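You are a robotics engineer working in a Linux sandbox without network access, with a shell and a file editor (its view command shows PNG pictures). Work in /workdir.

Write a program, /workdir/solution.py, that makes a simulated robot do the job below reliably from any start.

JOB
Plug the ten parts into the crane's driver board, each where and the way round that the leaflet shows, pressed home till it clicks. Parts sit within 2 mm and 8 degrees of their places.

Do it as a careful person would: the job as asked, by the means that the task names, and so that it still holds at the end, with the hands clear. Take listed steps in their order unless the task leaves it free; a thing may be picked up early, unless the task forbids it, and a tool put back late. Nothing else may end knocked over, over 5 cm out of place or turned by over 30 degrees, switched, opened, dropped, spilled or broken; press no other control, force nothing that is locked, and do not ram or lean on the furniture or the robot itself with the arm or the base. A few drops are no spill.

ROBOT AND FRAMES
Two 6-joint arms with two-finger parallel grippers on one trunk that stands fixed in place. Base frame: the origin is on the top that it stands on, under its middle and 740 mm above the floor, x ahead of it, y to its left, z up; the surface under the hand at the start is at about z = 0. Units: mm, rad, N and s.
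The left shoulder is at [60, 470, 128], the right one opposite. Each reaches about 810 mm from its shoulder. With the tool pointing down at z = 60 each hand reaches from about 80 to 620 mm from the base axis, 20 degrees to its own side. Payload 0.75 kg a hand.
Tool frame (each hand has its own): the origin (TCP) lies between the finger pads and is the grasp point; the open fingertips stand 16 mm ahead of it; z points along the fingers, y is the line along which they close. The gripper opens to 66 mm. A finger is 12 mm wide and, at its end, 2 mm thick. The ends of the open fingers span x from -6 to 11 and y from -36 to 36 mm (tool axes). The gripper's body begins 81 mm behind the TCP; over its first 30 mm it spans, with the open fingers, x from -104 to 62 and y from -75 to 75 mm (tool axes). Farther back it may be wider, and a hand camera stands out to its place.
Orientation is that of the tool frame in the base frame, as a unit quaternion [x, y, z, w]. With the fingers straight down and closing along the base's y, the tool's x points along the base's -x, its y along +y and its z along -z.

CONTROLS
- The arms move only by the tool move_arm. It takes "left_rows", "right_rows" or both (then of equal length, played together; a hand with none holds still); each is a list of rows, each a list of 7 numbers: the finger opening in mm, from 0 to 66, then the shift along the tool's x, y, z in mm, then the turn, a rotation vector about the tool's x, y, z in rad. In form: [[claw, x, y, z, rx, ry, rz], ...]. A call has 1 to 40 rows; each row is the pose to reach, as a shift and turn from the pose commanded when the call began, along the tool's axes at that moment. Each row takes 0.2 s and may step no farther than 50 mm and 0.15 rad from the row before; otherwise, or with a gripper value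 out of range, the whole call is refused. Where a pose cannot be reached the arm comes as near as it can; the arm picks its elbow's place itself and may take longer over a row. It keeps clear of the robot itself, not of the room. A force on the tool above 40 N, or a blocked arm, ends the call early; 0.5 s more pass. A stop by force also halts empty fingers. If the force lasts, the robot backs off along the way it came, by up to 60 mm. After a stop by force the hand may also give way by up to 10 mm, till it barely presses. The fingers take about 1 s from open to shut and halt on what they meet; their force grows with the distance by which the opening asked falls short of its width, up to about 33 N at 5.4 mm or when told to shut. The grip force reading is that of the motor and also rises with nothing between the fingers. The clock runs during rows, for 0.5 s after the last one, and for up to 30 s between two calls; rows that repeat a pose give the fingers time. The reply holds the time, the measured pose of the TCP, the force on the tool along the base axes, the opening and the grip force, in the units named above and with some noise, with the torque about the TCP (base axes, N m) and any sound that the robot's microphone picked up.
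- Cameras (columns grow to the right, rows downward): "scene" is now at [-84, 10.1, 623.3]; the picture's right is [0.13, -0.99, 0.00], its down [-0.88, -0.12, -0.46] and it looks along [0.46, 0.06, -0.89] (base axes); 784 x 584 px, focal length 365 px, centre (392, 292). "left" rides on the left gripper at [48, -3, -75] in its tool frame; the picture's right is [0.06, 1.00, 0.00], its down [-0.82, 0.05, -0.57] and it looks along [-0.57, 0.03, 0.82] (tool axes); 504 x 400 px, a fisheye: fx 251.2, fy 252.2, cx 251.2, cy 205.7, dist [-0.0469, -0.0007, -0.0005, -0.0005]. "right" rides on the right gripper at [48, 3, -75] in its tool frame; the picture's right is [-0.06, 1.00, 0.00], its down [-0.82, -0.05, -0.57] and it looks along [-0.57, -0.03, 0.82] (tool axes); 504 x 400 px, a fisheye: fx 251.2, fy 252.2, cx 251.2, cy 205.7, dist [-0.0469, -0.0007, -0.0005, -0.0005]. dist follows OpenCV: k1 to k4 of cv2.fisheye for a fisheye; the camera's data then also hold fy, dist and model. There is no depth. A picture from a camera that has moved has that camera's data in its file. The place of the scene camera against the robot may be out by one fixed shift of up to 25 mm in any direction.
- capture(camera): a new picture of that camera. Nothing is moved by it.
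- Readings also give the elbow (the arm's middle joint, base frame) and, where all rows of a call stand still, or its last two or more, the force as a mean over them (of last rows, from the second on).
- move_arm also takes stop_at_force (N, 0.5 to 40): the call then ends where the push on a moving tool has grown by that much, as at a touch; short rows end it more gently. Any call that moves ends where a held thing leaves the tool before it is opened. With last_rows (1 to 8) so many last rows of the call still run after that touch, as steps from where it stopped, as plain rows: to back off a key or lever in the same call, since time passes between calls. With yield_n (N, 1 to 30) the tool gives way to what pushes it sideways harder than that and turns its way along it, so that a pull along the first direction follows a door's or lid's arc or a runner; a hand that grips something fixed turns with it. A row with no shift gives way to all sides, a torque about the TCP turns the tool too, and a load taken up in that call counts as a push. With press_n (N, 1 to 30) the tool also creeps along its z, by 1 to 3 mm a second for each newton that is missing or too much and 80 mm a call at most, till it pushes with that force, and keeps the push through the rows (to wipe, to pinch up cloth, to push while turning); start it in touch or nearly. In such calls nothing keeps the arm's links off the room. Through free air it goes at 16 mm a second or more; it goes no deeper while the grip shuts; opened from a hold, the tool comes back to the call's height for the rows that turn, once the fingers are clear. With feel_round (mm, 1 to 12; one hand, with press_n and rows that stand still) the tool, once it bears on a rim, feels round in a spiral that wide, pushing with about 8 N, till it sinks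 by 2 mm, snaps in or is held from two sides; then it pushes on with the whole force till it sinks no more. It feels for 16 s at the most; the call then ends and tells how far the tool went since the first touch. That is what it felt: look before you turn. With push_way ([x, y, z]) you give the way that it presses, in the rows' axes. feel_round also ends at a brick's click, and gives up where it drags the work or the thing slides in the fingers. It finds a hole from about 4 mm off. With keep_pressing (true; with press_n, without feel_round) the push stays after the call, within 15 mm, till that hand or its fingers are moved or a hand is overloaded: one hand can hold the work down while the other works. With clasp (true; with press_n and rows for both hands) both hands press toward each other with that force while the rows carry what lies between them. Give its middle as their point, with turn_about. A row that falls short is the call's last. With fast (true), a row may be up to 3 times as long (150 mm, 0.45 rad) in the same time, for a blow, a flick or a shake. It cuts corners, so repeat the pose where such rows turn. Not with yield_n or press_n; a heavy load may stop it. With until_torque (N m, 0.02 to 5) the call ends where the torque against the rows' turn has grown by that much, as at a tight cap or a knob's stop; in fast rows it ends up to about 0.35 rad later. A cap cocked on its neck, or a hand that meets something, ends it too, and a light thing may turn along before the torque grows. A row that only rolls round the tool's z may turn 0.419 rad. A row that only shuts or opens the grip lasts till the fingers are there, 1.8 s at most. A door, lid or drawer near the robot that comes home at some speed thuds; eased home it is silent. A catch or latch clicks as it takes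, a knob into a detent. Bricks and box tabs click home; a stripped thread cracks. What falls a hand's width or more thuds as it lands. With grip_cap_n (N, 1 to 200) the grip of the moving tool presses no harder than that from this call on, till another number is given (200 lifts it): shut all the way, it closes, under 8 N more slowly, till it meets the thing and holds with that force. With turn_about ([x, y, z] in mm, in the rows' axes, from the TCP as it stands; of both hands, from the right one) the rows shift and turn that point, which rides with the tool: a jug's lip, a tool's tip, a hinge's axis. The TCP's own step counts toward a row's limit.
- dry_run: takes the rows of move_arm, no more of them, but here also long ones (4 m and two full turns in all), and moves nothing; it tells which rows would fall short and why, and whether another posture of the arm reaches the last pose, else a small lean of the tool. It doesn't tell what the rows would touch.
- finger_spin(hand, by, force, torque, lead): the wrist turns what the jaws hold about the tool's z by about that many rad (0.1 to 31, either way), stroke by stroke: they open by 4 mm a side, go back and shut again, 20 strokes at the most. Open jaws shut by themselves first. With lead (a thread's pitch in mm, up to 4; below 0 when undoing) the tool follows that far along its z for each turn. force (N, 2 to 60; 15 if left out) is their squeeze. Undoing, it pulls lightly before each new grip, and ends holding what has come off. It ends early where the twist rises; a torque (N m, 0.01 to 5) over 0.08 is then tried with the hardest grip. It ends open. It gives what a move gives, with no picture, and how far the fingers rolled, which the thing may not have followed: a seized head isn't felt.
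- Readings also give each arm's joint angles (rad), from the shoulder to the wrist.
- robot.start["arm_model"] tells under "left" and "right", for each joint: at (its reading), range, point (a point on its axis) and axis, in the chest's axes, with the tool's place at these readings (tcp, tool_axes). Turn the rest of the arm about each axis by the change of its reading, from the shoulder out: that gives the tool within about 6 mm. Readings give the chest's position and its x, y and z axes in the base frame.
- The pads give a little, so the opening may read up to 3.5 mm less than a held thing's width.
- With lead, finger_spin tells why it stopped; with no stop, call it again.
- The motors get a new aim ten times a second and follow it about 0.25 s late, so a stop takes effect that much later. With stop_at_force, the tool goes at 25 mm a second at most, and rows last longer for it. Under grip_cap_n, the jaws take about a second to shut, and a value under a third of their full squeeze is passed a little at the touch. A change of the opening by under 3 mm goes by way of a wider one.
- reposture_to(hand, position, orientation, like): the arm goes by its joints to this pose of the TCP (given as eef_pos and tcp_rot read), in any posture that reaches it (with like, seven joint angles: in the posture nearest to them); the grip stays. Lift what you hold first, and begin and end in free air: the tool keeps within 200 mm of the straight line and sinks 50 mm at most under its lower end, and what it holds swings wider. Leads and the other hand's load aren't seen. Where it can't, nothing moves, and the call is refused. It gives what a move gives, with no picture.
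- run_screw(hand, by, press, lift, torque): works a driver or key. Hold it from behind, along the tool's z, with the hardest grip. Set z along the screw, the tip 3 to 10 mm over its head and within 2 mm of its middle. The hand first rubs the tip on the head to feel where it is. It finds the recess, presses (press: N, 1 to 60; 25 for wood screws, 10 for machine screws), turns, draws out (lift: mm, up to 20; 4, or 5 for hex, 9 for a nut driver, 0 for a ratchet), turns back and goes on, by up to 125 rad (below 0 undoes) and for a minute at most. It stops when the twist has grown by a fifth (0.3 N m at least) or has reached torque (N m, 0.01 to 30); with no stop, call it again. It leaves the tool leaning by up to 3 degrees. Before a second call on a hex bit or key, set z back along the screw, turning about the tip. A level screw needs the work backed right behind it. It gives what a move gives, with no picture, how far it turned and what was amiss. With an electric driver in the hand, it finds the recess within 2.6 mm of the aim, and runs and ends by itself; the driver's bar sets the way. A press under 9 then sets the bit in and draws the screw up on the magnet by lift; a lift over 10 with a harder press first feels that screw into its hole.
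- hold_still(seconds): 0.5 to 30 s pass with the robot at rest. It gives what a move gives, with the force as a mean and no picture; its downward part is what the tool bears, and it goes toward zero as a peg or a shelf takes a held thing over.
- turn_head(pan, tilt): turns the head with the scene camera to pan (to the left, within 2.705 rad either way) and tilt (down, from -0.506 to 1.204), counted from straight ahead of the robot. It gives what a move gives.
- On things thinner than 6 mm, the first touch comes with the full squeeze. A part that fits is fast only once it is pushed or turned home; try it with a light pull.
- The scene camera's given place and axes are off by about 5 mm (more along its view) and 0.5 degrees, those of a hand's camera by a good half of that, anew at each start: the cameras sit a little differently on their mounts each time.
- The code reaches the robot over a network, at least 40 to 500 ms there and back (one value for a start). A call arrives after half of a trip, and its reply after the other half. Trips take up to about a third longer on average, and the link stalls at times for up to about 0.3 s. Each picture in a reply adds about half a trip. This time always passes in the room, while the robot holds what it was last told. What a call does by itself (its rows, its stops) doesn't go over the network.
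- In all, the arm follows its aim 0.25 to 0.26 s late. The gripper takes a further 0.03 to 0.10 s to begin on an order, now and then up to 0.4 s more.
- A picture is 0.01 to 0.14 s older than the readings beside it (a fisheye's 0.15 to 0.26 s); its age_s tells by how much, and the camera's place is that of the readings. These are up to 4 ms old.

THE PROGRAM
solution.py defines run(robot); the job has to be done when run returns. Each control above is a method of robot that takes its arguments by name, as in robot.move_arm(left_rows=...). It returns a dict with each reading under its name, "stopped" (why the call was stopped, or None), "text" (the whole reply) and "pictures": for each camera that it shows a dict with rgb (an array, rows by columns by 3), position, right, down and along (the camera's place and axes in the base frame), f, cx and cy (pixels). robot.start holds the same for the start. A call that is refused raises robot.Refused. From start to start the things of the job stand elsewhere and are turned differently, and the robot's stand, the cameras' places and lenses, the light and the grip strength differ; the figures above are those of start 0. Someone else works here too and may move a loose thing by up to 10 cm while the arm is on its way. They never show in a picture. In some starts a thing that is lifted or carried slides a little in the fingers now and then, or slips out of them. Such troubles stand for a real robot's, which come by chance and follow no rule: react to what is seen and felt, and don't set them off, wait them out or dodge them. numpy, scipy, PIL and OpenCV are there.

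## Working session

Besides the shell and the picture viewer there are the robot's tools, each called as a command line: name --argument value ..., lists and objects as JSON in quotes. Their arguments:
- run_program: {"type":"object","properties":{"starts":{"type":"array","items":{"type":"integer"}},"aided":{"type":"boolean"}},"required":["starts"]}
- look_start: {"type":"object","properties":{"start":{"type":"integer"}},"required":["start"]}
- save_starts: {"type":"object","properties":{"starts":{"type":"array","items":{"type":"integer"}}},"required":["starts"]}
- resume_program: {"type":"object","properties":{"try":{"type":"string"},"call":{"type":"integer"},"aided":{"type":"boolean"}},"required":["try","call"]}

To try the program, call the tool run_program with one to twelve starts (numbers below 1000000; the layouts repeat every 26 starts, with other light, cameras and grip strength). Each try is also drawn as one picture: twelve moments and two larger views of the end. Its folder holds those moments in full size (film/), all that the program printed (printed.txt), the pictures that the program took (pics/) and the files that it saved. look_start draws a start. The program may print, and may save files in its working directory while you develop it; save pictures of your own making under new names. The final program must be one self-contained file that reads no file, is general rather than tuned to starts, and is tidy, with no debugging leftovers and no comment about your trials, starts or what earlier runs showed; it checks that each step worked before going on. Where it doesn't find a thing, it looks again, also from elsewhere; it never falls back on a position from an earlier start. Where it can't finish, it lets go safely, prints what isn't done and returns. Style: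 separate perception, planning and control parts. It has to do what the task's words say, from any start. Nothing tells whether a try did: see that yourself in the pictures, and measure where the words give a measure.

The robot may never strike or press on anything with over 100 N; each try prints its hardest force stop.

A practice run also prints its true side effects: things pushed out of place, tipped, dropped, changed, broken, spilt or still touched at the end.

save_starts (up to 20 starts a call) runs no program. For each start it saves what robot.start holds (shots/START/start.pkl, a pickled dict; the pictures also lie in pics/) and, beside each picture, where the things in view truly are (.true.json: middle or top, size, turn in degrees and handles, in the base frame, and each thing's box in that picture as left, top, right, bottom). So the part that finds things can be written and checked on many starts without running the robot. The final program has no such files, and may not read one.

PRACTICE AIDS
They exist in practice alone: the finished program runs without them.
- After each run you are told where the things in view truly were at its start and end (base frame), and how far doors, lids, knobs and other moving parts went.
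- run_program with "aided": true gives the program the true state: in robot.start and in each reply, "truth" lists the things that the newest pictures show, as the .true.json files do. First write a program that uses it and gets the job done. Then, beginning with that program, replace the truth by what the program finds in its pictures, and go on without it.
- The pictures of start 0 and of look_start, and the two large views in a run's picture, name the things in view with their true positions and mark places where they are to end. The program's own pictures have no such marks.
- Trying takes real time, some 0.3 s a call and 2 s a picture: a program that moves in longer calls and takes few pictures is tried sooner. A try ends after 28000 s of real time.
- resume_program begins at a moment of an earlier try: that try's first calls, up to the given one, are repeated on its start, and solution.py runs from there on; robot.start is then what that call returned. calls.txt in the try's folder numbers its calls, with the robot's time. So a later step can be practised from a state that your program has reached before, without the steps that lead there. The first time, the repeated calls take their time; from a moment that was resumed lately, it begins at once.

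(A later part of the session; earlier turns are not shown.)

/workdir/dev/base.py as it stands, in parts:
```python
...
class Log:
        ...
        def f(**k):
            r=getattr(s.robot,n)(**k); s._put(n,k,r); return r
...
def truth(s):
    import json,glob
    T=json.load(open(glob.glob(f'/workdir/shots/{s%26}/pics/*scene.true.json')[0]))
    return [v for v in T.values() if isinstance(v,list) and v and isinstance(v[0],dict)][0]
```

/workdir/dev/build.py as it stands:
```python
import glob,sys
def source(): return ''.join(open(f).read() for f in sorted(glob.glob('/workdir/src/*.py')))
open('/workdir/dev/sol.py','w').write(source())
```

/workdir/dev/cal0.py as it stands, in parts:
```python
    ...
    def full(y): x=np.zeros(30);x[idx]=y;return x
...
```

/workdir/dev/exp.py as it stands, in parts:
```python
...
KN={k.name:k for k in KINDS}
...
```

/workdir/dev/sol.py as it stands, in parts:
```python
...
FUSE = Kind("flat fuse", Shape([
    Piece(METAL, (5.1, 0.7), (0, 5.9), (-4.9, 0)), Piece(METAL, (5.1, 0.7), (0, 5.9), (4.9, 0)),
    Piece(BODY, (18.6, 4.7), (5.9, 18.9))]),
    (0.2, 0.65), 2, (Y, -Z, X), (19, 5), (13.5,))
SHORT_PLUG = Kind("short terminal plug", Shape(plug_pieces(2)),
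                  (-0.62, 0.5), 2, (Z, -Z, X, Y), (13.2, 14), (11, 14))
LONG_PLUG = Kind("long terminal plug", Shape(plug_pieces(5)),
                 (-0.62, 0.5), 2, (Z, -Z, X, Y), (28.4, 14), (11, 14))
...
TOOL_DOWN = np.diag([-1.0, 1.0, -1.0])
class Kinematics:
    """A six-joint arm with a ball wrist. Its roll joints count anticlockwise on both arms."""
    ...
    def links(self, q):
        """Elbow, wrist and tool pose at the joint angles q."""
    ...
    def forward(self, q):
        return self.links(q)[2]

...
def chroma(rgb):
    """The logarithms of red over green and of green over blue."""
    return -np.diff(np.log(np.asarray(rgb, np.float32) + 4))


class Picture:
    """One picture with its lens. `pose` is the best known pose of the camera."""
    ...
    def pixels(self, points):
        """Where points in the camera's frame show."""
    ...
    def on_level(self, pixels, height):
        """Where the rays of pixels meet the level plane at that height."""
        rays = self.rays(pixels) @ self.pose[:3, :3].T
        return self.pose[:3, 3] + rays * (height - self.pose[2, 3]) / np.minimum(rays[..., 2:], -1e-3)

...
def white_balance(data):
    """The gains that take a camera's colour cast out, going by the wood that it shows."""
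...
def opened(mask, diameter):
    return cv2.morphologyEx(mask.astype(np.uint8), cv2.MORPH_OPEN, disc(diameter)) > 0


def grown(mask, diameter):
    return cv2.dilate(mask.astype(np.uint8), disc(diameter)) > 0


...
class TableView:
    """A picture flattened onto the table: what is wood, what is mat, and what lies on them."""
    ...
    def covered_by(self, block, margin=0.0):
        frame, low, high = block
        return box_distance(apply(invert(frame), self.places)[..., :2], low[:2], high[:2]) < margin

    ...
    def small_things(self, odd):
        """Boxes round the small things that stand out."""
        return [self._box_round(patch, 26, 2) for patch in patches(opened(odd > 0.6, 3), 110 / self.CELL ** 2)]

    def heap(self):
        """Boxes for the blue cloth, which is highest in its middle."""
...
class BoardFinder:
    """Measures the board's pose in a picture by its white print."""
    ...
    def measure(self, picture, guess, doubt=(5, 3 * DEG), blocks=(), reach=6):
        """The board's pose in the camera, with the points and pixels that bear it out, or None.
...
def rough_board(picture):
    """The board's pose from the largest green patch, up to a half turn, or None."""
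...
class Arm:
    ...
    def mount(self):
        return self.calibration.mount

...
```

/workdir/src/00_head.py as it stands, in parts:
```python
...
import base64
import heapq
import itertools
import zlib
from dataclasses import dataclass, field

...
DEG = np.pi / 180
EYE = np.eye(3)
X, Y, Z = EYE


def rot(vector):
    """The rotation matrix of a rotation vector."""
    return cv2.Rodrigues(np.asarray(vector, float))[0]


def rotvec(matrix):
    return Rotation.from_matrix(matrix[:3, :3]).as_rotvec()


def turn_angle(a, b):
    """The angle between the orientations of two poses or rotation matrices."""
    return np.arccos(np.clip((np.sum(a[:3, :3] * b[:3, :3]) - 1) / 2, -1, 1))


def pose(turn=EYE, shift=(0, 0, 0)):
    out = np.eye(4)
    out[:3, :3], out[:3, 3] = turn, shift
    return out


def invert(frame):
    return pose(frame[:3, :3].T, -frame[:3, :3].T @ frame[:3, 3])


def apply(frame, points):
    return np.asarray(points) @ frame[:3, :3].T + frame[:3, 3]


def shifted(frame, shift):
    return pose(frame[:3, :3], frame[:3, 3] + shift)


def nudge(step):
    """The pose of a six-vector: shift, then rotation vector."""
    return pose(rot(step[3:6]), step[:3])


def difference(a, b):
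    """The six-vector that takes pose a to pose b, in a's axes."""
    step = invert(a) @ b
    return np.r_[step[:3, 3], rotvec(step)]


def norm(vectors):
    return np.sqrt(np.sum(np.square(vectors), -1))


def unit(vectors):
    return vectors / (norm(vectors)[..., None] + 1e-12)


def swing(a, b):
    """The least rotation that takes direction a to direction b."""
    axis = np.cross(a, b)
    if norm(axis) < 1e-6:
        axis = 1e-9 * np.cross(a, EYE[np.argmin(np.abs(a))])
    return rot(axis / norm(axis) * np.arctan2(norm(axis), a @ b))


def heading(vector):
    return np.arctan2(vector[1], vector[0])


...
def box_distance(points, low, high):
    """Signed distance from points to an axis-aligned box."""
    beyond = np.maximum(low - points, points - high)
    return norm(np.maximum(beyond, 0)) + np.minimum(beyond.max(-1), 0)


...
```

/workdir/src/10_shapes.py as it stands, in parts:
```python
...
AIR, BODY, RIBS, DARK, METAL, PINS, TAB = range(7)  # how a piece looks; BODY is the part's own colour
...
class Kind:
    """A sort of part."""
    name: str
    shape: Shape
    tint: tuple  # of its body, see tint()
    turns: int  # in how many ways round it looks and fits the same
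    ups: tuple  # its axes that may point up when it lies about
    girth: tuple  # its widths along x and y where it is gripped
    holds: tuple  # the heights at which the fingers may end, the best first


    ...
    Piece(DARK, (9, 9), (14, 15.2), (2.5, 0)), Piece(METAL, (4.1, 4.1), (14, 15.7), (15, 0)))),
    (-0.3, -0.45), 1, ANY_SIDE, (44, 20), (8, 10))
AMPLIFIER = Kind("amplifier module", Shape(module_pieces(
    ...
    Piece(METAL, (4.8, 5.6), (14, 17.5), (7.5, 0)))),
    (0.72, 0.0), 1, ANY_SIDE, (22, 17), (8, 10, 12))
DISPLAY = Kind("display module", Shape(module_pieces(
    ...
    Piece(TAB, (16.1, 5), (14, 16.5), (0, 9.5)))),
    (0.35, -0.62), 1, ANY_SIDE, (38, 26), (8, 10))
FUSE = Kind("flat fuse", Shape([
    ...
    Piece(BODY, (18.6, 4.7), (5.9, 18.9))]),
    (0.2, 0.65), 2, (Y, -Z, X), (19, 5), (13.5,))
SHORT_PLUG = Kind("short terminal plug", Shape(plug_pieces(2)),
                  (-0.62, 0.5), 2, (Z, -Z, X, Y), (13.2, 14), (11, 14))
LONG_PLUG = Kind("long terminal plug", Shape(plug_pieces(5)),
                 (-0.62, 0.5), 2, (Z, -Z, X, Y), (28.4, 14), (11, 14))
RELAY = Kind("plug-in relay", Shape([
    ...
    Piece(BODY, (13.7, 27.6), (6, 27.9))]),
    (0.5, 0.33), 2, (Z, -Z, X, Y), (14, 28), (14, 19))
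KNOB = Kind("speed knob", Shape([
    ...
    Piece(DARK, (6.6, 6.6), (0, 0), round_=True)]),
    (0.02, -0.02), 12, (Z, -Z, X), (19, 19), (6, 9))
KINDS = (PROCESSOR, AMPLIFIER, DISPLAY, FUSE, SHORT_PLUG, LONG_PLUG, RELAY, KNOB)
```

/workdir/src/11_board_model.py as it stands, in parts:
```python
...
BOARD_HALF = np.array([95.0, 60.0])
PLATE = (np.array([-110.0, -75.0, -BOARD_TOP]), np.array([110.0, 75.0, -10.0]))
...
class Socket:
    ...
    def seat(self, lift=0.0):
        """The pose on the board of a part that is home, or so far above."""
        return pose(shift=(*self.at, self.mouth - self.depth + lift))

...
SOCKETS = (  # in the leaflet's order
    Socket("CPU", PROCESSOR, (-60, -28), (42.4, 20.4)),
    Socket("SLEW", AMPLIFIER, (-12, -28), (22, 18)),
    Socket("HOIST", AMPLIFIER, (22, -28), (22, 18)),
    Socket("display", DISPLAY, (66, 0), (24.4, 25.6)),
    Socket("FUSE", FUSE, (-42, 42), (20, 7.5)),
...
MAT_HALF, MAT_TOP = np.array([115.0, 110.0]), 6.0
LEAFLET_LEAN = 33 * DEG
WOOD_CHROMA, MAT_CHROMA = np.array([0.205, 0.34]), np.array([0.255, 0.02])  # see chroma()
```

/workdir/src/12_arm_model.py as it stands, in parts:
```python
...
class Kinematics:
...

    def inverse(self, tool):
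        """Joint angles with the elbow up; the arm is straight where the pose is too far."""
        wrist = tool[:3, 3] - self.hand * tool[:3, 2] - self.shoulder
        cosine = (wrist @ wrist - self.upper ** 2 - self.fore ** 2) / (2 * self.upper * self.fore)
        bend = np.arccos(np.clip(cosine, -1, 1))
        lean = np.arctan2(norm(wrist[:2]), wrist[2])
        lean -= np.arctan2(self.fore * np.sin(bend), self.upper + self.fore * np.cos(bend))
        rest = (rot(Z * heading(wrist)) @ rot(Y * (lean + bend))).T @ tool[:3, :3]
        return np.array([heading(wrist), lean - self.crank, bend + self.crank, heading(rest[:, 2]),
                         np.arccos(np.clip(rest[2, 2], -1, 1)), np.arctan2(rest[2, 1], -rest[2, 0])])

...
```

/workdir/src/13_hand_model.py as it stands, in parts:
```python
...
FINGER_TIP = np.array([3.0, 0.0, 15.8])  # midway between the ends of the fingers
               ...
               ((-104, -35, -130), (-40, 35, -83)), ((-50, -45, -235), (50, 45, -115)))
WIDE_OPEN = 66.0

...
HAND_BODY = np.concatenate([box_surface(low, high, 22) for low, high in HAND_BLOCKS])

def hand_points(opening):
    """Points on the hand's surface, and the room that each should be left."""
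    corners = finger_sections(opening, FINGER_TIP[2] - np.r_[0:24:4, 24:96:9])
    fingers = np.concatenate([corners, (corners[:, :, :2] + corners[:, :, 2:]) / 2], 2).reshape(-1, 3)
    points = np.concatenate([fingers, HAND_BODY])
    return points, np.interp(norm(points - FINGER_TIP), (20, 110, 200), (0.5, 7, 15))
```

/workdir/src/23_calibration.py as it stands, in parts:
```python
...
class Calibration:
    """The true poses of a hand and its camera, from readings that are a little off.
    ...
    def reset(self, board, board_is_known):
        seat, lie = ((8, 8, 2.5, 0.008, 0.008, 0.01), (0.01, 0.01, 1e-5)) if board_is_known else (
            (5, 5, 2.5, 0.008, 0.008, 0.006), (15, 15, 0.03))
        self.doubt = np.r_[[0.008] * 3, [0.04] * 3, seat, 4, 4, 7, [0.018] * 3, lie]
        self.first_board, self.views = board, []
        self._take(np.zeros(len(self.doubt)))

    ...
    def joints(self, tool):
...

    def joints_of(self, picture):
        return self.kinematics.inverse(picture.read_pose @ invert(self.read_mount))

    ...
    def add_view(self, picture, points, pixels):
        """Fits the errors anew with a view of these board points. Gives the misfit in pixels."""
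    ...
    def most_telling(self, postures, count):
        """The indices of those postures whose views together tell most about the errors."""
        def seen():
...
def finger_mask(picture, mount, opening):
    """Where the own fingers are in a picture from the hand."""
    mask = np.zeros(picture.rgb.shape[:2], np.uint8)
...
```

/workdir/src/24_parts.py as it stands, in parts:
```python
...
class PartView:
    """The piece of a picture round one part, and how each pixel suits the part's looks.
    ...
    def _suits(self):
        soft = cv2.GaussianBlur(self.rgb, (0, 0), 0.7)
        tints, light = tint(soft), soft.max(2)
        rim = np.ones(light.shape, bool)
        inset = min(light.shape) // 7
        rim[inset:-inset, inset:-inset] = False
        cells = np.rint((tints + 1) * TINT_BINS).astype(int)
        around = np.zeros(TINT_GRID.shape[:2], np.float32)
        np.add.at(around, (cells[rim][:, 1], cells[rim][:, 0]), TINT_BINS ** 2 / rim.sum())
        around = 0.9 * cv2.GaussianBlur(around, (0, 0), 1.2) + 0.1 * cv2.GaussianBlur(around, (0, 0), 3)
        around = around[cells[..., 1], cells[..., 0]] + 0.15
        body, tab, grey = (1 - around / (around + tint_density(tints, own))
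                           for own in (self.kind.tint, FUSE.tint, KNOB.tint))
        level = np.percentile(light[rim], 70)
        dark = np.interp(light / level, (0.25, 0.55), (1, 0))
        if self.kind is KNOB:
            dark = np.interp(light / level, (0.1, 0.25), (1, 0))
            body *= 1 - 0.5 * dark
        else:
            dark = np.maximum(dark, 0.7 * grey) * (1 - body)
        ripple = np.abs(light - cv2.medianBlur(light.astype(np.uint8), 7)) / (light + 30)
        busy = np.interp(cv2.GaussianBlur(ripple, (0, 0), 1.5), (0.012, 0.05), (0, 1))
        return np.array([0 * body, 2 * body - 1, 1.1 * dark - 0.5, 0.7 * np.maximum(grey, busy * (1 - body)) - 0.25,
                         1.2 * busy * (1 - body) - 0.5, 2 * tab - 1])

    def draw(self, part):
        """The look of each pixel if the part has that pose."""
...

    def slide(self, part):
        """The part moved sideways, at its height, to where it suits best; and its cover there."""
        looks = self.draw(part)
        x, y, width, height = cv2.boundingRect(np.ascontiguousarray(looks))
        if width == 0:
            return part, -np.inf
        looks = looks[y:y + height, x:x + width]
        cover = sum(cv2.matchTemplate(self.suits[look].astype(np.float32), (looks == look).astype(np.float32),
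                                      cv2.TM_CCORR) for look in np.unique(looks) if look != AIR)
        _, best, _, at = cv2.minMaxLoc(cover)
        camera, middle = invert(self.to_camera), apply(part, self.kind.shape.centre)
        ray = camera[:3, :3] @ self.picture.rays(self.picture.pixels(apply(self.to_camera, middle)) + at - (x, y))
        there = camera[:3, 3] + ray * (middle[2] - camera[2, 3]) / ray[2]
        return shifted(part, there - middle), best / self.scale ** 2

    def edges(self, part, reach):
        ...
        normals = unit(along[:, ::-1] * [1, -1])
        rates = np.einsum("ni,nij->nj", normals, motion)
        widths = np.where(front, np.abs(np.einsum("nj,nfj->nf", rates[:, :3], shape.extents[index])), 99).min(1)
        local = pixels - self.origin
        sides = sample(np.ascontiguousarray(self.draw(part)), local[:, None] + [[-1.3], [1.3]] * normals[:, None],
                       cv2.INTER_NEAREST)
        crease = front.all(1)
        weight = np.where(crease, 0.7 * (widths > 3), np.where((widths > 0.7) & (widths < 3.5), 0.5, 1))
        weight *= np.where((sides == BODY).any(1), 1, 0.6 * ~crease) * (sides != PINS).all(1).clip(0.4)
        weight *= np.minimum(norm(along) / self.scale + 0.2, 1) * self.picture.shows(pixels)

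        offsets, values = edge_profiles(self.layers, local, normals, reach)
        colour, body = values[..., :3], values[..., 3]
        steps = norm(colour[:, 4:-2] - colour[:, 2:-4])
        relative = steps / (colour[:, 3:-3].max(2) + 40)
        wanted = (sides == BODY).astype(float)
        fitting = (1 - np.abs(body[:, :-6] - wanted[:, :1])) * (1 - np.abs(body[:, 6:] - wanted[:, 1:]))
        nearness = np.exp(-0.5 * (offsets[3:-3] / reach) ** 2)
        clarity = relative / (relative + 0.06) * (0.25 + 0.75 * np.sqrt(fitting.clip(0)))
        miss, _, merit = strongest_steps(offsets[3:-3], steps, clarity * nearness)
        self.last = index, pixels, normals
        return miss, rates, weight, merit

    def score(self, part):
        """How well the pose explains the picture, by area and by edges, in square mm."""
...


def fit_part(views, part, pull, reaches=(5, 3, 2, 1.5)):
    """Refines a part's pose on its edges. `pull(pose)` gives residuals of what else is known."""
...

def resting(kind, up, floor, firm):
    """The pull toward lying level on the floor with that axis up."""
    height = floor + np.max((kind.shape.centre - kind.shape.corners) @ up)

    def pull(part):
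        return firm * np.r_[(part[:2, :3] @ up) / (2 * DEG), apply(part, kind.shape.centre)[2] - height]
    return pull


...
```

View /tmp/a.png

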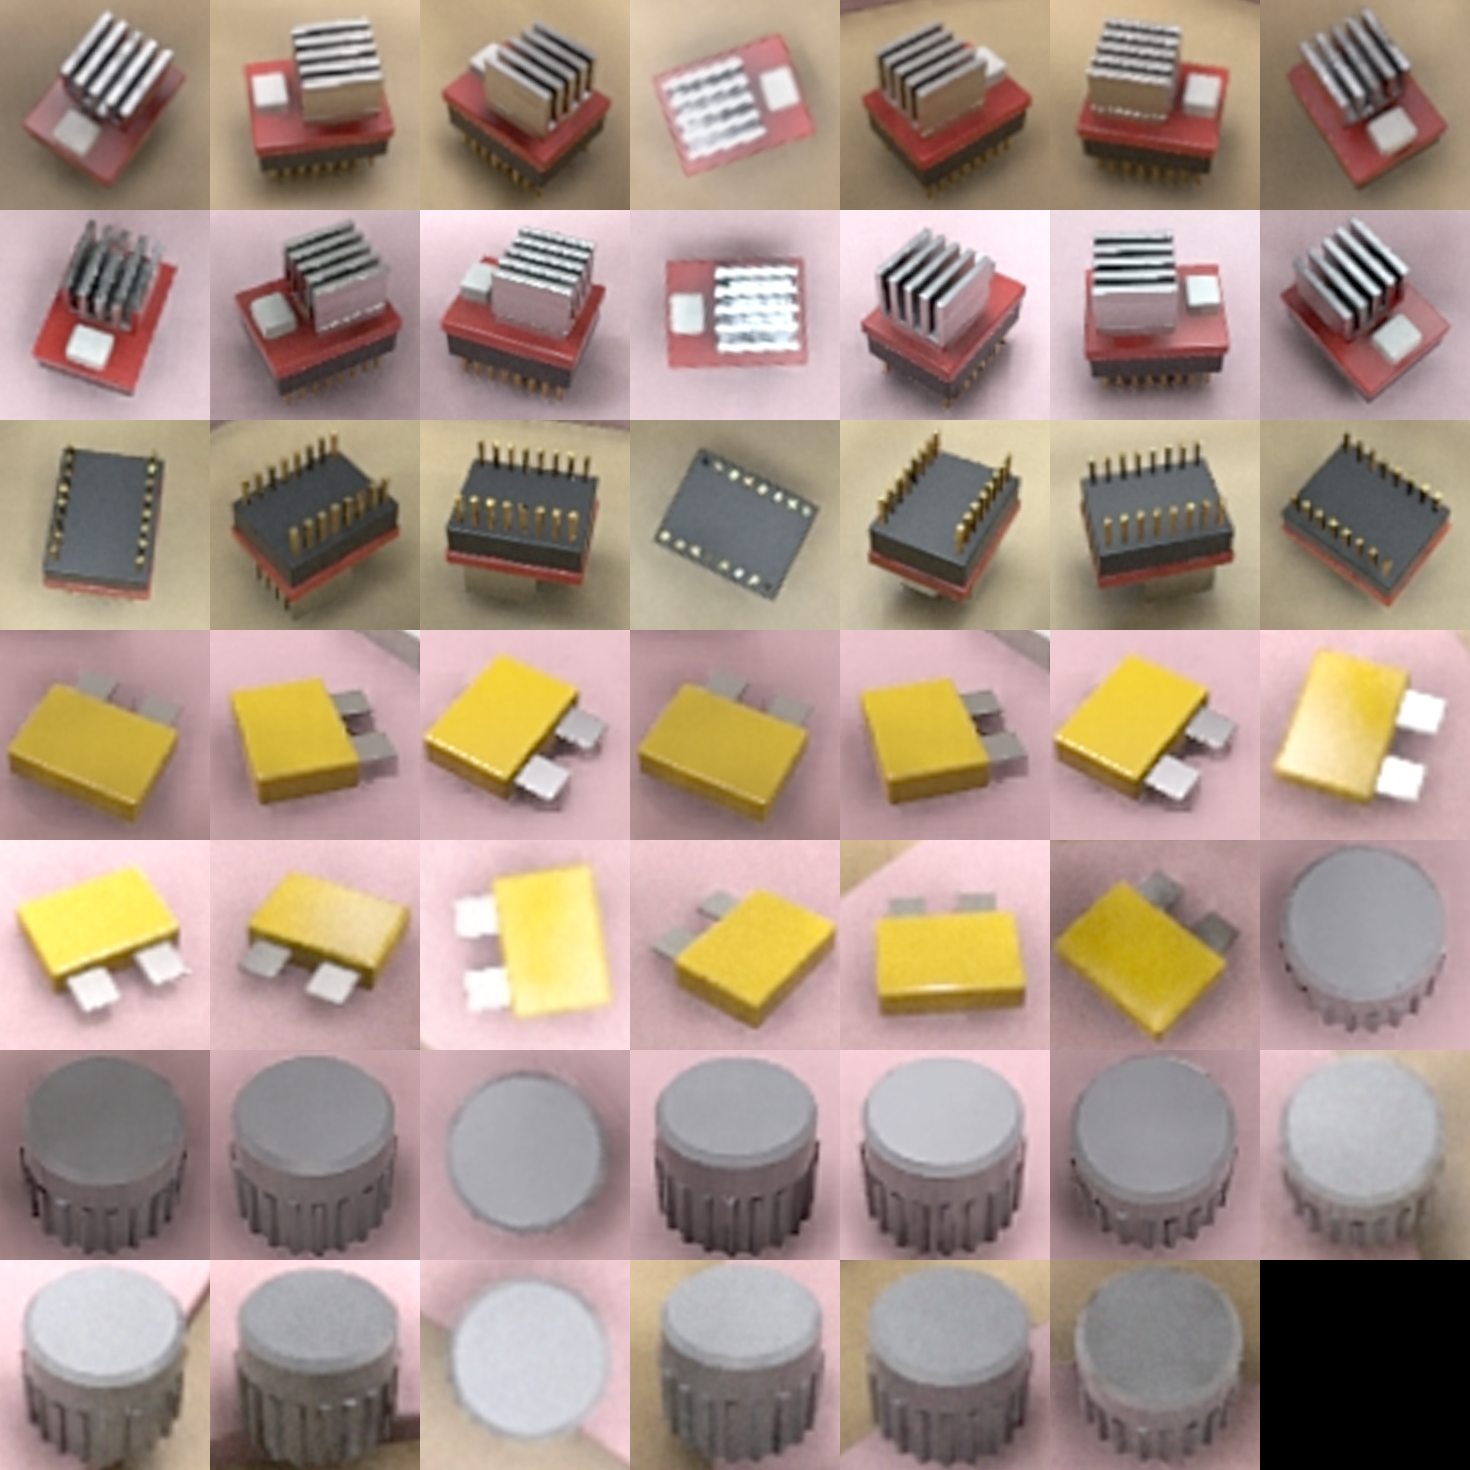

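```bash
cd /workdir && python3 - <<'EOF'
def sub(f,a,b,n=1):
    s=open('/workdir/src/'+f).read(); assert a in s,(f,a); open('/workdir/src/'+f,'w').write(s.replace(a,b) if n==0 else s.replace(a,b,n))
sub('00_head.py','import heapq\n','')
sub('00_head.py','from dataclasses import dataclass, field','from dataclasses import dataclass')
sub('00_head.py','''def heading(vector):
    return np.arctan2(vector[1], vector[0])''','''def heading(vectors):
    return np.arctan2(vectors[..., 1], vectors[..., 0])''')
sub('00_head.py','''def rotvec(matrix):''','''def rots(axis, angles):
    """The rotation matrices of an array of angles about one axis."""
    angles, along = np.asarray(angles)[..., None, None], np.outer(axis, axis)
    return along + np.cos(angles) * (EYE - along) + np.sin(angles) * (rot(axis * np.pi / 2) - along)


def rotvec(matrix):''')
sub('00_head.py','''def nudge(step):''','''def turned(frame, turn, about):
    """A pose turned about a point, both given in the outer frame."""
    return pose(turn, about - turn @ about) @ frame


def nudge(step):''')
s=open('/workdir/src/12_arm_model.py').read()
s=s[:s.index('    def inverse')]+'''    def inverse(self, tools):
        """Joint angles with the elbow up, for one pose or many; straight where a pose is too far."""
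        wrist = tools[..., :3, 3] - self.hand * tools[..., :3, 2] - self.shoulder
        cosine = (norm(wrist) ** 2 - self.upper ** 2 - self.fore ** 2) / (2 * self.upper * self.fore)
        bend = np.arccos(np.clip(cosine, -1, 1))
        lean = np.arctan2(norm(wrist[..., :2]), wrist[..., 2])
        lean -= np.arctan2(self.fore * np.sin(bend), self.upper + self.fore * np.cos(bend))
        rest = rots(-Y, lean + bend) @ rots(-Z, heading(wrist)) @ tools[..., :3, :3]
        return np.stack([heading(wrist), lean - self.crank, bend + self.crank, heading(rest[..., 2]),
                         np.arccos(np.clip(rest[..., 2, 2], -1, 1)), heading(rest[..., 2, :] * [-1, 1, 1])], -1)

    def leeway(self, q):
        """How far the joint that is nearest to a limit is from it."""
        return np.minimum(q - self.low, self.high - q).min(-1)
'''
open('/workdir/src/12_arm_model.py','w').write(s)
# kinds
sub('10_shapes.py','''    holds: tuple  # the heights at which the fingers may end, the best first
''','''    waist: float  # the height at which it is gripped

    def middle(self, part):
        return apply(part, self.shape.centre)

    def bottom(self, part):
        return apply(part, self.shape.corners)[:, 2].min()

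    def block(self, part):
        return part, self.shape.low, self.shape.high

    def lying(self, up, yaw, place):
        """Its pose when it lies with that axis up on a point of the floor."""
        part = pose(rot(Z * yaw) @ swing(up, Z), place) @ pose(shift=-self.shape.centre)
        return shifted(part, Z * (place[2] - self.bottom(part)))

    def alike(self, part):
        """The poses that cannot be told from this one."""
        return [part @ pose(rot(Z * 2 * np.pi * turn / self.turns)) for turn in range(self.turns)]
''')
for a,b in (('(44, 20), (8, 10))','(44, 20), 10.8)'),('(22, 17), (8, 10, 12))','(22, 17), 10.8)'),('(38, 26), (8, 10))','(38, 26), 10.8)'),('(19, 5), (13.5,))','(19, 5), 12.6)'),('(13.2, 14), (11, 14))','(13.2, 14), 13.5)'),('(28.4, 14), (11, 14))','(28.4, 14), 13.5)'),('(14, 28), (14, 19))','(14, 28), 18.0)'),('(19, 19), (6, 9))','(19, 19), 8.0)')):
    sub('10_shapes.py',a,b)
sub('24_parts.py','''        return np.array([0 * body, 2 * body - 1, 1.1 * dark - 0.5, 0.7 * np.maximum(grey, busy * (1 - body)) - 0.25,
                         1.2 * busy * (1 - body) - 0.5, 2 * tab - 1])''','''        return np.array([0 * body, 2 * body - 1, 1.5 * np.maximum(body, busy) - 0.6, 1.1 * dark - 0.5,
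                         0.7 * np.maximum(grey, busy * (1 - body)) - 0.25, 1.2 * busy * (1 - body) - 0.5, 2 * tab - 1])''')
sub('24_parts.py','        self.last = index, pixels, normals\n','')
sub('24_parts.py','''np.where((sides == BODY).any(1), 1, 0.6 * ~crease)''','''np.where(np.isin(sides, (BODY, RIBS)).any(1), 1, 0.6 * ~crease)''')
sub('24_parts.py','''wanted = (sides == BODY).astype(float)''','''wanted = (sides == BODY) + 0.5 * (sides == RIBS)''')
s=open('/workdir/src/24_parts.py').read()
s=s[:s.index('def resting')]+'''def resting(kind, up, floor, level):
    """The pull toward lying on the floor with that axis up, level to within that angle."""
    height = kind.middle(kind.lying(up, 0, Z * floor))[2]
    return lambda part: np.r_[part[:2, :3] @ up / level, (kind.middle(part)[2] - height) / (1.5 + 20 * level)]


def staying(kind, part, shifts, turns):
    """The pull toward a pose, to within those shifts and turns along the outer frame's axes."""
    return lambda moved: np.r_[(kind.middle(moved) - kind.middle(part)) / shifts,
                               rotvec(moved[:3, :3] @ part[:3, :3].T) / turns]


def mean_score(views, part):
    return np.mean([view.score(part) for view in views])


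def certainty(views, part):
    """The score as a share of the part's area in the pictures."""
    return mean_score(views, part) / np.mean([view.area(part) for view in views])


def locate_part(views, near, floor, keep=7):
    """The poses that a part lying about may have, best first, each with its score."""
    kind, guesses = views[0].kind, []
    for up in kind.ups:
        for yaw in np.arange(0, 360 / (kind.turns if up[2] else 1), 15) * DEG:
            guesses.append((*views[0].slide(kind.lying(up, yaw, [*near[:2], floor])), up))
    chosen = []
    for guess, _, up in sorted(guesses, key=lambda g: -g[1]):
        if len(chosen) < keep and all(turn_angle(guess, other) > 25 * DEG for other, _ in chosen):
            chosen.append((guess, up))
    found = []
    for guess, up in chosen:
        level = fit_part(views, guess, resting(kind, up, floor, 0.7 * DEG), (5, 3, 2))
        leaning = fit_part(views, level, resting(kind, up, floor, 13 * DEG), (5, 4, 3, 2, 1.5))
        found += [(mean_score(views, level), level), (0.95 * mean_score(views, leaning), leaning)]
    return sorted(found, key=lambda f: -f[0])


def locate_held(picture, mount, kind, expected, sure):
    """The pose in the hand of a gripped part, and how certain that is.

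    The fingers centre and square the part; within their plane it may have slid and turned.
    """
    closing = max(np.r_[expected[:3, :2].T, -expected[:3, :2].T], key=lambda axis: axis[1])
    waist = apply(expected, Z * kind.waist)
    expected = shifted(turned(expected, swing(closing, Y), waist), -waist * Y)
    view = PartView(picture, mount, kind, kind.middle(expected), 9)
    pull = staying(kind, expected, (1.5, 1, 0.6) if sure else (4, 1, 3), np.array([0.7, 2 if sure else 10, 1]) * DEG)
    starts = [expected] if sure else [
        shifted(turned(expected, rot(Y * turn * DEG), waist), (x, 0, z))
        for x, z, turn in itertools.product((-3, 0, 3), (-2, 2), (-12, 0, 12))]
    held = max((fit_part([view], start, pull) for start in starts), key=view.score)
    return held, certainty([view], held)
'''
s=s.replace('''    def slide(self, part):''','''    def area(self, part):
        return (1 + np.sum((self.draw(part) != AIR) & self.open)) / self.scale ** 2

    def slide(self, part):''')
open('/workdir/src/24_parts.py','w').write(s)
EOF
cat > src/25_bench.py <<'EOF'


# ---- What is known of the bench --------------------------------------------------------

class Bench:
    """The places of the board and of everything round it, kept up to date from pictures."""

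    def __init__(self):
        self.board, self.mat, self.seated = None, None, []
        self.leaflet, self.heap, self.loose = [], [], []
        self.view, self.odd, self.open = None, None, None
        self.landmarks = []

    def add_landmark(self, seen, true):
        """Notes where a point of the last survey truly lies, to correct the scene camera."""
        picture = self.view.picture
        ray = unit(seen - picture.pose[:3, 3])
        across = EYE - np.outer(ray, ray)
        self.landmarks.append((across, across @ (true - picture.read_pose[:3, 3])))

    def _camera_shift(self):
        rows, values = zip((0.2 * EYE, 0 * Z), *self.landmarks)
        return np.linalg.lstsq(np.concatenate(rows), np.concatenate(values), rcond=None)[0]

    def survey(self, picture):
        """Takes in a picture from the scene camera, with both arms at rest."""
        picture.pose = shifted(picture.read_pose, self._camera_shift())
        self.view = view = TableView(picture)
        if self.board is None:
            return
        mat = view.mat()
        self.mat = self.mat if mat is None else mat
        behind, leaflet = view.leaflet(view.pink if self.mat is None else view.covered_by(self.mat_block(), 4))
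        cloth, self.heap = view.heap()
        self.leaflet = leaflet or self.leaflet
        self.open = self.within_reach(view) & ~behind & ~grown(cloth, 5)
        self.odd = view.odd * self.open
        self.loose = view.small_things(self.odd)

    def within_reach(self, view):
        """The cells of a view where a loose part may be sought."""
        x, y, _ = np.moveaxis(view.places, 2, 0)
        return ((x > 20) & (x < 690) & (np.abs(y) < 450) & (np.hypot(x, y) > 62) & (np.hypot(x - 60, np.abs(y) - 470) > 150)
                & ~view.covered_by((self.board, *PLATE), 4))

    def mat_block(self):
        return self.mat, np.r_[-MAT_HALF, -MAT_TOP], np.r_[MAT_HALF, 0]

    def off_mat(self, places):
        """How far places are outside the mat."""
        if self.mat is None:
            return np.zeros(np.shape(places)[:-1])
        return box_distance(apply(invert(self.mat), places)[..., :2], -MAT_HALF, MAT_HALF)

    def floors(self, place):
        """The heights that the floor may have under a part."""
        off = self.off_mat(place)
        return [0.0] * bool(off > -18) + [MAT_TOP] * bool(off < 18)

    def board_blocks(self, without=None):
        """What stands on the board, in the board's frame."""
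        return ([socket.block() for socket in SOCKETS if socket is not without]
                + [socket.kind.block(socket.seat()) for socket in self.seated if socket is not without])

    def fixed_blocks(self):
        slabs = [(np.eye(4), *PLATE), (np.eye(4), np.r_[-BOARD_HALF, -10], np.r_[BOARD_HALF, 0])]
        return ([(self.board @ frame, low, high) for frame, low, high in slabs + self.board_blocks()]
                + self.leaflet + list(ROBOT_BLOCKS))

    def loose_blocks(self, away_from=None, by=0.0):
        things = [block for block in self.loose if away_from is None or norm((block[0][:3, 3] - away_from)[:2]) > by]
        return things + self.heap + ([] if self.mat is None else [self.mat_block()])

    def free_spots(self, count=14):
        """Level, plain and roomy points of the floor between the arms, each with its room."""
        view = self.view
        plain = cv2.medianBlur(((view.wood | view.pink | view.pale) & self.open).astype(np.uint8), 5) > 0
        plain |= np.abs(self.off_mat(view.places)) < 8
        plain &= self.open & ~opened(self.odd > 0.6, 3)
        room = cv2.distanceTransform(plain.astype(np.uint8), cv2.DIST_L2, 3) * view.CELL
        off = self.off_mat(view.places)
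        if self.mat is not None:
            room = np.minimum(room, np.abs(off) + 12)
        x, y, _ = np.moveaxis(view.places, 2, 0)
        merit = np.where(room > 32, np.minimum(room, 60) - np.hypot(x - 270, 1.5 * (y - 20)) / 10, -np.inf)
        spots = []
        while len(spots) < count and merit.max() > -np.inf:
            at = np.unravel_index(merit.argmax(), merit.shape)
            on_mat = off[at] < 0 if self.mat is not None else not view.wood[at]
            spots.append((np.array([x[at], y[at], MAT_TOP * on_mat]), room[at]))
            merit[np.hypot(x - x[at], y - y[at]) < 55] = -np.inf
        return spots
EOF
python3 - <<'EOF'
s=open('/workdir/src/11_board_model.py').read()
s=s.replace('''WOOD_CHROMA, MAT_CHROMA = np.array([0.205, 0.34]), np.array([0.255, 0.02])  # see chroma()''','''WOOD_CHROMA = np.array([0.205, 0.34])  # see chroma()
ROBOT_BLOCKS = [(pose(rot(Z * turn), (x, y, 0)), np.array([-long, -short, 0]), np.array([long, short, height]))
                for x, y, long, short, height in ((0, 0, 30, 18, 700), (0, 0, 52, 32, 10),
                                                  (60, 470, 125, 80, 30), (60, -470, 125, 80, 30),
                                                  (60, 470, 75, 50, 160), (60, -470, 75, 50, 160))
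                for turn in (0, np.pi / 2)]''')
open('/workdir/src/11_board_model.py','w').write(s)
EOF
cat > /tmp/k.py <<'EOF'
from exp import *
from viz import *
import collections
for s in range(26):
    T=base.truth(s); print(s,' '.join(f"{t['name'][:4]}({t['centre'][0]:.0f},{t['centre'][1]:.0f},{t['centre'][2]:.0f})t{t.get('tilt',0):.0f}" for t in T if t['name'] in KN and ((t.get('tilt',0)>4 and not(t['name'][:4]=='flat' and t['tilt']==90)) or t['centre'][0]<125)))
EOF
./py /tmp/k.py
```

```text
0 ampl(446,-176,9)t103 plug(109,-29,14)t0 long(285,-177,7)t90
1 
2 flat(242,-31,6)t91
3 ampl(250,-281,11)t90 plug(396,-1,16)t60 flat(254,-14,7)t118 shor(452,-269,7)t90 spee(479,-127,11)t23
4 proc(77,-27,9)t0 ampl(278,-170,9)t90 long(416,-160,14)t16 spee(239,87,12)t28
5 plug(463,99,7)t90
6 
7 ampl(208,-125,12)t180 disp(304,-156,11)t17
8 
9 
10 disp(242,-100,11)t17
11 long(480,11,14)t16
12 
13 proc(108,-49,9)t0
14 
15 ampl(307,-158,15)t23 flat(89,-79,3)t90 long(434,-130,13)t14 spee(225,-183,8)t180
16 proc(475,-111,14)t16 disp(241,-111,11)t17
17 proc(318,-164,12)t11 spee(122,-90,8)t0
18 ampl(210,84,12)t180 plug(214,-9,14)t90 long(435,-163,14)t15
19 proc(238,-45,13)t12 ampl(480,-125,14)t21 long(475,-182,15)t27
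20 flat(472,-77,8)t126 long(488,-168,7)t90
21 
22 plug(264,-184,14)t90
23 ampl(268,92,9)t90 plug(87,62,14)t0
24 plug(233,-179,7)t90 plug(113,-143,14)t0
25 
```

```bash
cd /workdir && cat > src/30_room.py <<'EOF'


# ======================================================================================
# Planning
# ======================================================================================

class Room:
    """The table and the boxes (pose, low corner, high corner) that a hand has to keep off."""

    def __init__(self, blocks):
        frames, lows, highs = map(np.array, zip(*blocks))
        self.axes, self.halves = frames[:, :3, :3], (highs - lows) / 2
        self.middles = frames[:, :3, 3] + np.einsum("nij,nj->ni", self.axes, (lows + highs) / 2)

    def _distances(self, points, which):
        local = (points[None] - self.middles[which, None]) @ self.axes[which]
        return box_distance(local, -self.halves[which, None], self.halves[which, None])

    def gaps(self, points, horizon=45.0):
        """How far each point is from anything, up to the horizon."""
        middle = points.mean(0)
        near = self._distances(middle[None], np.s_[:])[:, 0] < norm(points - middle).max() + horizon
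        near &= self.middles[:, 2] + np.sum(np.abs(self.axes[:, 2]) * self.halves, 1) > points[:, 2].min() - horizon
        return np.minimum(self._distances(points, near).min(0, initial=horizon), points[:, 2])

    def clearance(self, tool, hand):
        """By how much the hand has more room than it needs. `hand` comes from hand_points()."""
        points, needs = apply(tool, hand[0]), hand[1]
        return min(np.min(self.gaps(points[some]) - needs[some]) for some in (needs < 3, needs >= 3))

    def arm_clearance(self, model, q, hand):
        """The same for hand and forearm in a posture. `model` is the arm's calibration."""
        elbow, wrist, _ = model.kinematics.links(q)
        return min(self.clearance(model.tool(q), hand), self.gaps(np.linspace(elbow, wrist, 7), 70).min() - 45)


def facing(yaw, pitch=0.0, roll=0.0):
    """The hand's orientation: down, leant forward by pitch and sideways by roll, turned by yaw."""
    return rot(Z * yaw) @ rot(-Y * pitch) @ rot(X * roll) @ TOOL_DOWN


# ---- Paths -----------------------------------------------------------------------------

def raised(model, q, hand, height):
    """The posture with the shoulder drawn back till all of the hand is that high."""
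    for _ in range(3):
        rise = height - apply(model.tool(q), hand[0])[:, 2].min()
        q = q - np.eye(6)[1] * max(rise, 0) / model.lever(q)
    return q


def plan_path(room, model, hand, start, goal, hub):
    """The postures that lead to the goal: straight if that is clear, else over the top or by the hub."""
    def shortfall(path):
        postures = np.concatenate([np.linspace(a, b, 2 + int(np.max(np.abs(b - a) * (16, 16, 14, 6, 6, 4))))
                                   for a, b in zip([start] + path, path)])
        places = np.array([model.tool(q)[:3, 3] for q in postures])
        room_left = np.array([room.arm_clearance(model, q, hand) for q in postures])
        wanted = np.minimum(*(room_left[end] - 2 + 0.25 * norm((places - places[end])[:, :2]) for end in (0, -1)))
        return np.max(np.minimum(wanted, 16) - room_left)

    low, high = ([raised(model, q, hand, height) for q in (start, goal)] for height in (75, 125))
    tried = []
    for between in ([], low, high, [low[0], hub, low[1]],
                    [high[0], np.r_[hub[:3], start[3:]], hub, np.r_[hub[:3], goal[3:]], high[1]]):
        tried.append((shortfall(between + [goal]), between + [goal]))
        if tried[-1][0] <= 0:
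            break
    return min(tried, key=lambda option: option[0])[1]


# ---- Places to look from ---------------------------------------------------------------

def viewing(turn, mount, target, distance, ahead=-0.1):
    """The tool's pose from which its camera sees the target, well clear of the fingers."""
    return pose(turn, target - turn @ (mount[:3, 3] + distance * unit(np.array([ahead, 0, 1]))))


def plan_calibration(room, model, start, count):
    """Postures to see the board from, varied enough to tell the arm's errors apart."""
    random, postures, board = np.random.default_rng(0), [], model.board[:3, 3]
    for _ in range(6000):
        yaw, pitch, roll, distance, ahead = random.uniform((-np.pi, -0.6, -0.7, 170, -0.45), (np.pi, 1, 0.7, 310, -0.15))
        tool = viewing(facing(yaw, pitch, roll), model.mount, board, distance, ahead)
        q = model.joints(tool)
        if (model.kinematics.leeway(q) > 0 and 0.6 < unit((tool @ model.mount)[:3, 3] - board)[2] < 0.95
                and apply(tool, OPEN_HAND[0])[:, 2].min() > 75 and room.arm_clearance(model, q, OPEN_HAND) > 22):
            postures.append(q)
        if len(postures) == 100:
            break
    left, tour = [postures[index] for index in model.most_telling(postures, count)], [start]
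    while left:
        tour.append(left.pop(np.argmin([np.abs(q - tour[-1]).max() for q in left])))
    return tour[1:]


def plan_view(room, model, target, distance, eyes=()):
    """A posture to see the target from at a slant, well apart from earlier eyes; or None."""
    outward, options = heading(target - model.kinematics.shoulder), []
    for aside, pitch, farther in itertools.product(np.arange(-3, 3.1, 0.3), (25, 12, 38, 50, -15), (1, 1.3)):
        tool = viewing(facing(outward + aside, pitch * DEG), model.mount, target, distance * farther)
        ray = unit((tool @ model.mount)[:3, 3] - target)
        apart = min([np.arccos(min(ray @ unit(eye - target), 1)) for eye in eyes], default=1)
        cost = 0.4 * abs(abs(aside) - 0.6) + abs(pitch - 25) / 40 + 2 * farther + 6 * max(0.55 - apart, 0)
        options.append((cost, tool))
    for _, tool in sorted(options, key=lambda option: option[0]):
        q = model.joints(tool)
        if model.kinematics.leeway(q) > 0.02 and room.arm_clearance(model, q, OPEN_HAND) > 12:
            return q
    return None
EOF
cat > src/31_route.py <<'EOF'


# ---- Grasps, and the way of a part to its socket ---------------------------------------

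@dataclass
class Grasp:
    tool: np.ndarray  # in the part's frame
    width: float
    cost: float

    @property
    def opening(self):
        return self.width + 14


def grasps_of(kind):
    """Grips across either level axis of the part, from all round that axis."""
    grasps = []
    for across, sign, pitch in itertools.product((0, 1), (1, -1), np.arange(-165, 181, 15) * DEG):
        closing, side = sign * EYE[across], EYE[1 - across]
        along = -Z * np.cos(pitch) + side * np.sin(pitch)
        beyond = 3 * abs(np.sin(pitch)) + FINGER_HALF * abs(np.cos(pitch)) - kind.girth[1 - across] / 2
        back = max(beyond + (0.4 if kind is FUSE else 2), 0) * np.sign(np.sin(pitch).round(6))
        tip = Z * kind.waist + 3 * along - back * side
        tool = pose(np.c_[np.cross(closing, along), closing, along], tip) @ pose(shift=-FINGER_TIP)
        grasps.append(Grasp(tool, kind.girth[across], 0.15 * (kind.girth[across] > 1.5 * kind.girth[1 - across])))
    return grasps


def lean_cost(tools):
    """What speaks against gripping or letting go with the hand leant like this."""
    lean, roll = np.arccos(np.clip(-tools[..., 2, 2], -1, 1)), np.abs(tools[..., 2, 1])
    return np.where((lean < 52 * DEG) & (roll < 0.6), 0.5 * (lean / (45 * DEG)) ** 2 + 3 * roll ** 2, np.inf)


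@dataclass
class Move:
    """One carry: by which arm, how gripped, and to where."""
    side: str
    grasp: Grasp
    goal: np.ndarray
    final: bool


class RoutePlanner:
    """Finds the cheapest chain of carries from where a part lies to its socket.

    Between two carries the part rests on a free spot, where the other arm may take it over or
    it is gripped anew from another side. Clearances are checked only along promising chains.
    """

    LONGEST = 4

    def __init__(self, socket, models, fixed, loose, spots):
        self.socket, self.kind, self.models, self.fixed, self.loose = socket, socket.kind, models, fixed, loose
        self.holds = [(side, grasp) for side in models for grasp in grasps_of(self.kind)]
        self.seats = self.kind.alike(models["left"].board @ socket.seat())
        ups = (Y, -Y) if self.kind is FUSE else (Z, X, -X, Y, -Y)
        self.rests = [(self.kind.lying(up, yaw, place), max(60 - room, 0) / 60 + 0.01 * rank + self._tippiness(up))
                      for rank, (place, room) in enumerate(spots) for up in ups for yaw in np.arange(0, 360, 30) * DEG]

    def _tippiness(self, up):
        if up[2] or self.kind is FUSE:
            return 0
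        return 0.3 * (np.abs(up[:2]) @ self.kind.girth) / min(self.kind.girth)

    def _reach_costs(self, places):
        tools = places[:, None] @ np.array([grasp.tool for _, grasp in self.holds])
        costs = lean_cost(tools)
        costs[-len(self.seats):] *= 1 if self.kind is FUSE else 7
        for side, model in self.models.items():
            some = np.isfinite(costs) & np.array([side == other for other, _ in self.holds])
            q = model.joints(tools[some])
            leeway = model.kinematics.leeway(q)
            costs[some] += np.where(leeway > 0.04, np.maximum(0.25 - leeway, 0) + 0.03 * np.abs(q[:, 5]), np.inf)
        costs[-len(self.seats):, [side != "left" for side, _ in self.holds]] = np.inf
        return costs

    def _clearance_cost(self, part, hold, seated):
        side, grasp = self.holds[hold]
        tool, hand = part @ grasp.tool, hand_points(grasp.width + RELEASE if seated else grasp.opening)
        room_left = self.fixed[side].arm_clearance(self.models[side], self.models[side].joints(tool), hand)
        if room_left < -4:
            return np.inf
        return max(2 - room_left, 0) ** 2 / 20 + min(max(3 - self.loose.clearance(tool, hand), 0) / 8, 1.5)

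    def _cheapest(self, costs):
        """The cheapest chain, as pairs of place and hold for each grip and each release."""
        carrying = np.array([1 + grasp.cost for _, grasp in self.holds])
        staying_there = np.r_[np.inf, [cost for _, cost in self.rests], np.zeros(len(self.seats))]
        totals, steps, best = np.r_[0, np.full(len(costs) - 1, np.inf)], [], (np.inf, 0, 0)
        for count in range(1, self.LONGEST + 1):
            gripped = totals[:, None] + costs
            released = gripped.min(0) + carrying + costs
            steps.append((gripped.argmin(0), released.argmin(1)))
            totals = released.min(1) + staying_there
            seat = len(costs) - len(self.seats) + totals[-len(self.seats):].argmin()
            best = min(best, (totals[seat], count, seat))
            totals[-len(self.seats):] = np.inf
        _, count, place = best
        chain = []
        for source, hold in reversed(steps[:count]):
            chain = [(source[hold[place]], hold[place]), (place, hold[place])] + chain
            place = chain[0][0]
        return chain

    def first_move(self, part, failed=()):
        """The first carry of the best chain, or None. `failed` lists tool poses to shun."""
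        places = np.array([part] + [rest for rest, _ in self.rests] + self.seats)
        costs, checked = self._reach_costs(places), set()
        for (index, (_, grasp)), tool in itertools.product(enumerate(self.holds), failed):
            miss = difference(tool, part @ grasp.tool)
            costs[0, index] += 0.8 * (norm(miss[:3]) < 20 and norm(miss[3:]) < 25 * DEG)
        pending = {(0, hold) for hold in np.flatnonzero(np.isfinite(costs[0]))}
        for _ in range(150):
            for place, hold in pending:
                costs[place, hold] += self._clearance_cost(places[place], hold, place > len(self.rests))
            checked |= pending
            chain = self._cheapest(costs)
            pending = set(chain) - checked
            if not pending:
                break
        if not chain:
            return None
        place, hold = chain[1]
        return Move(*self.holds[hold], places[place], place > len(self.rests))


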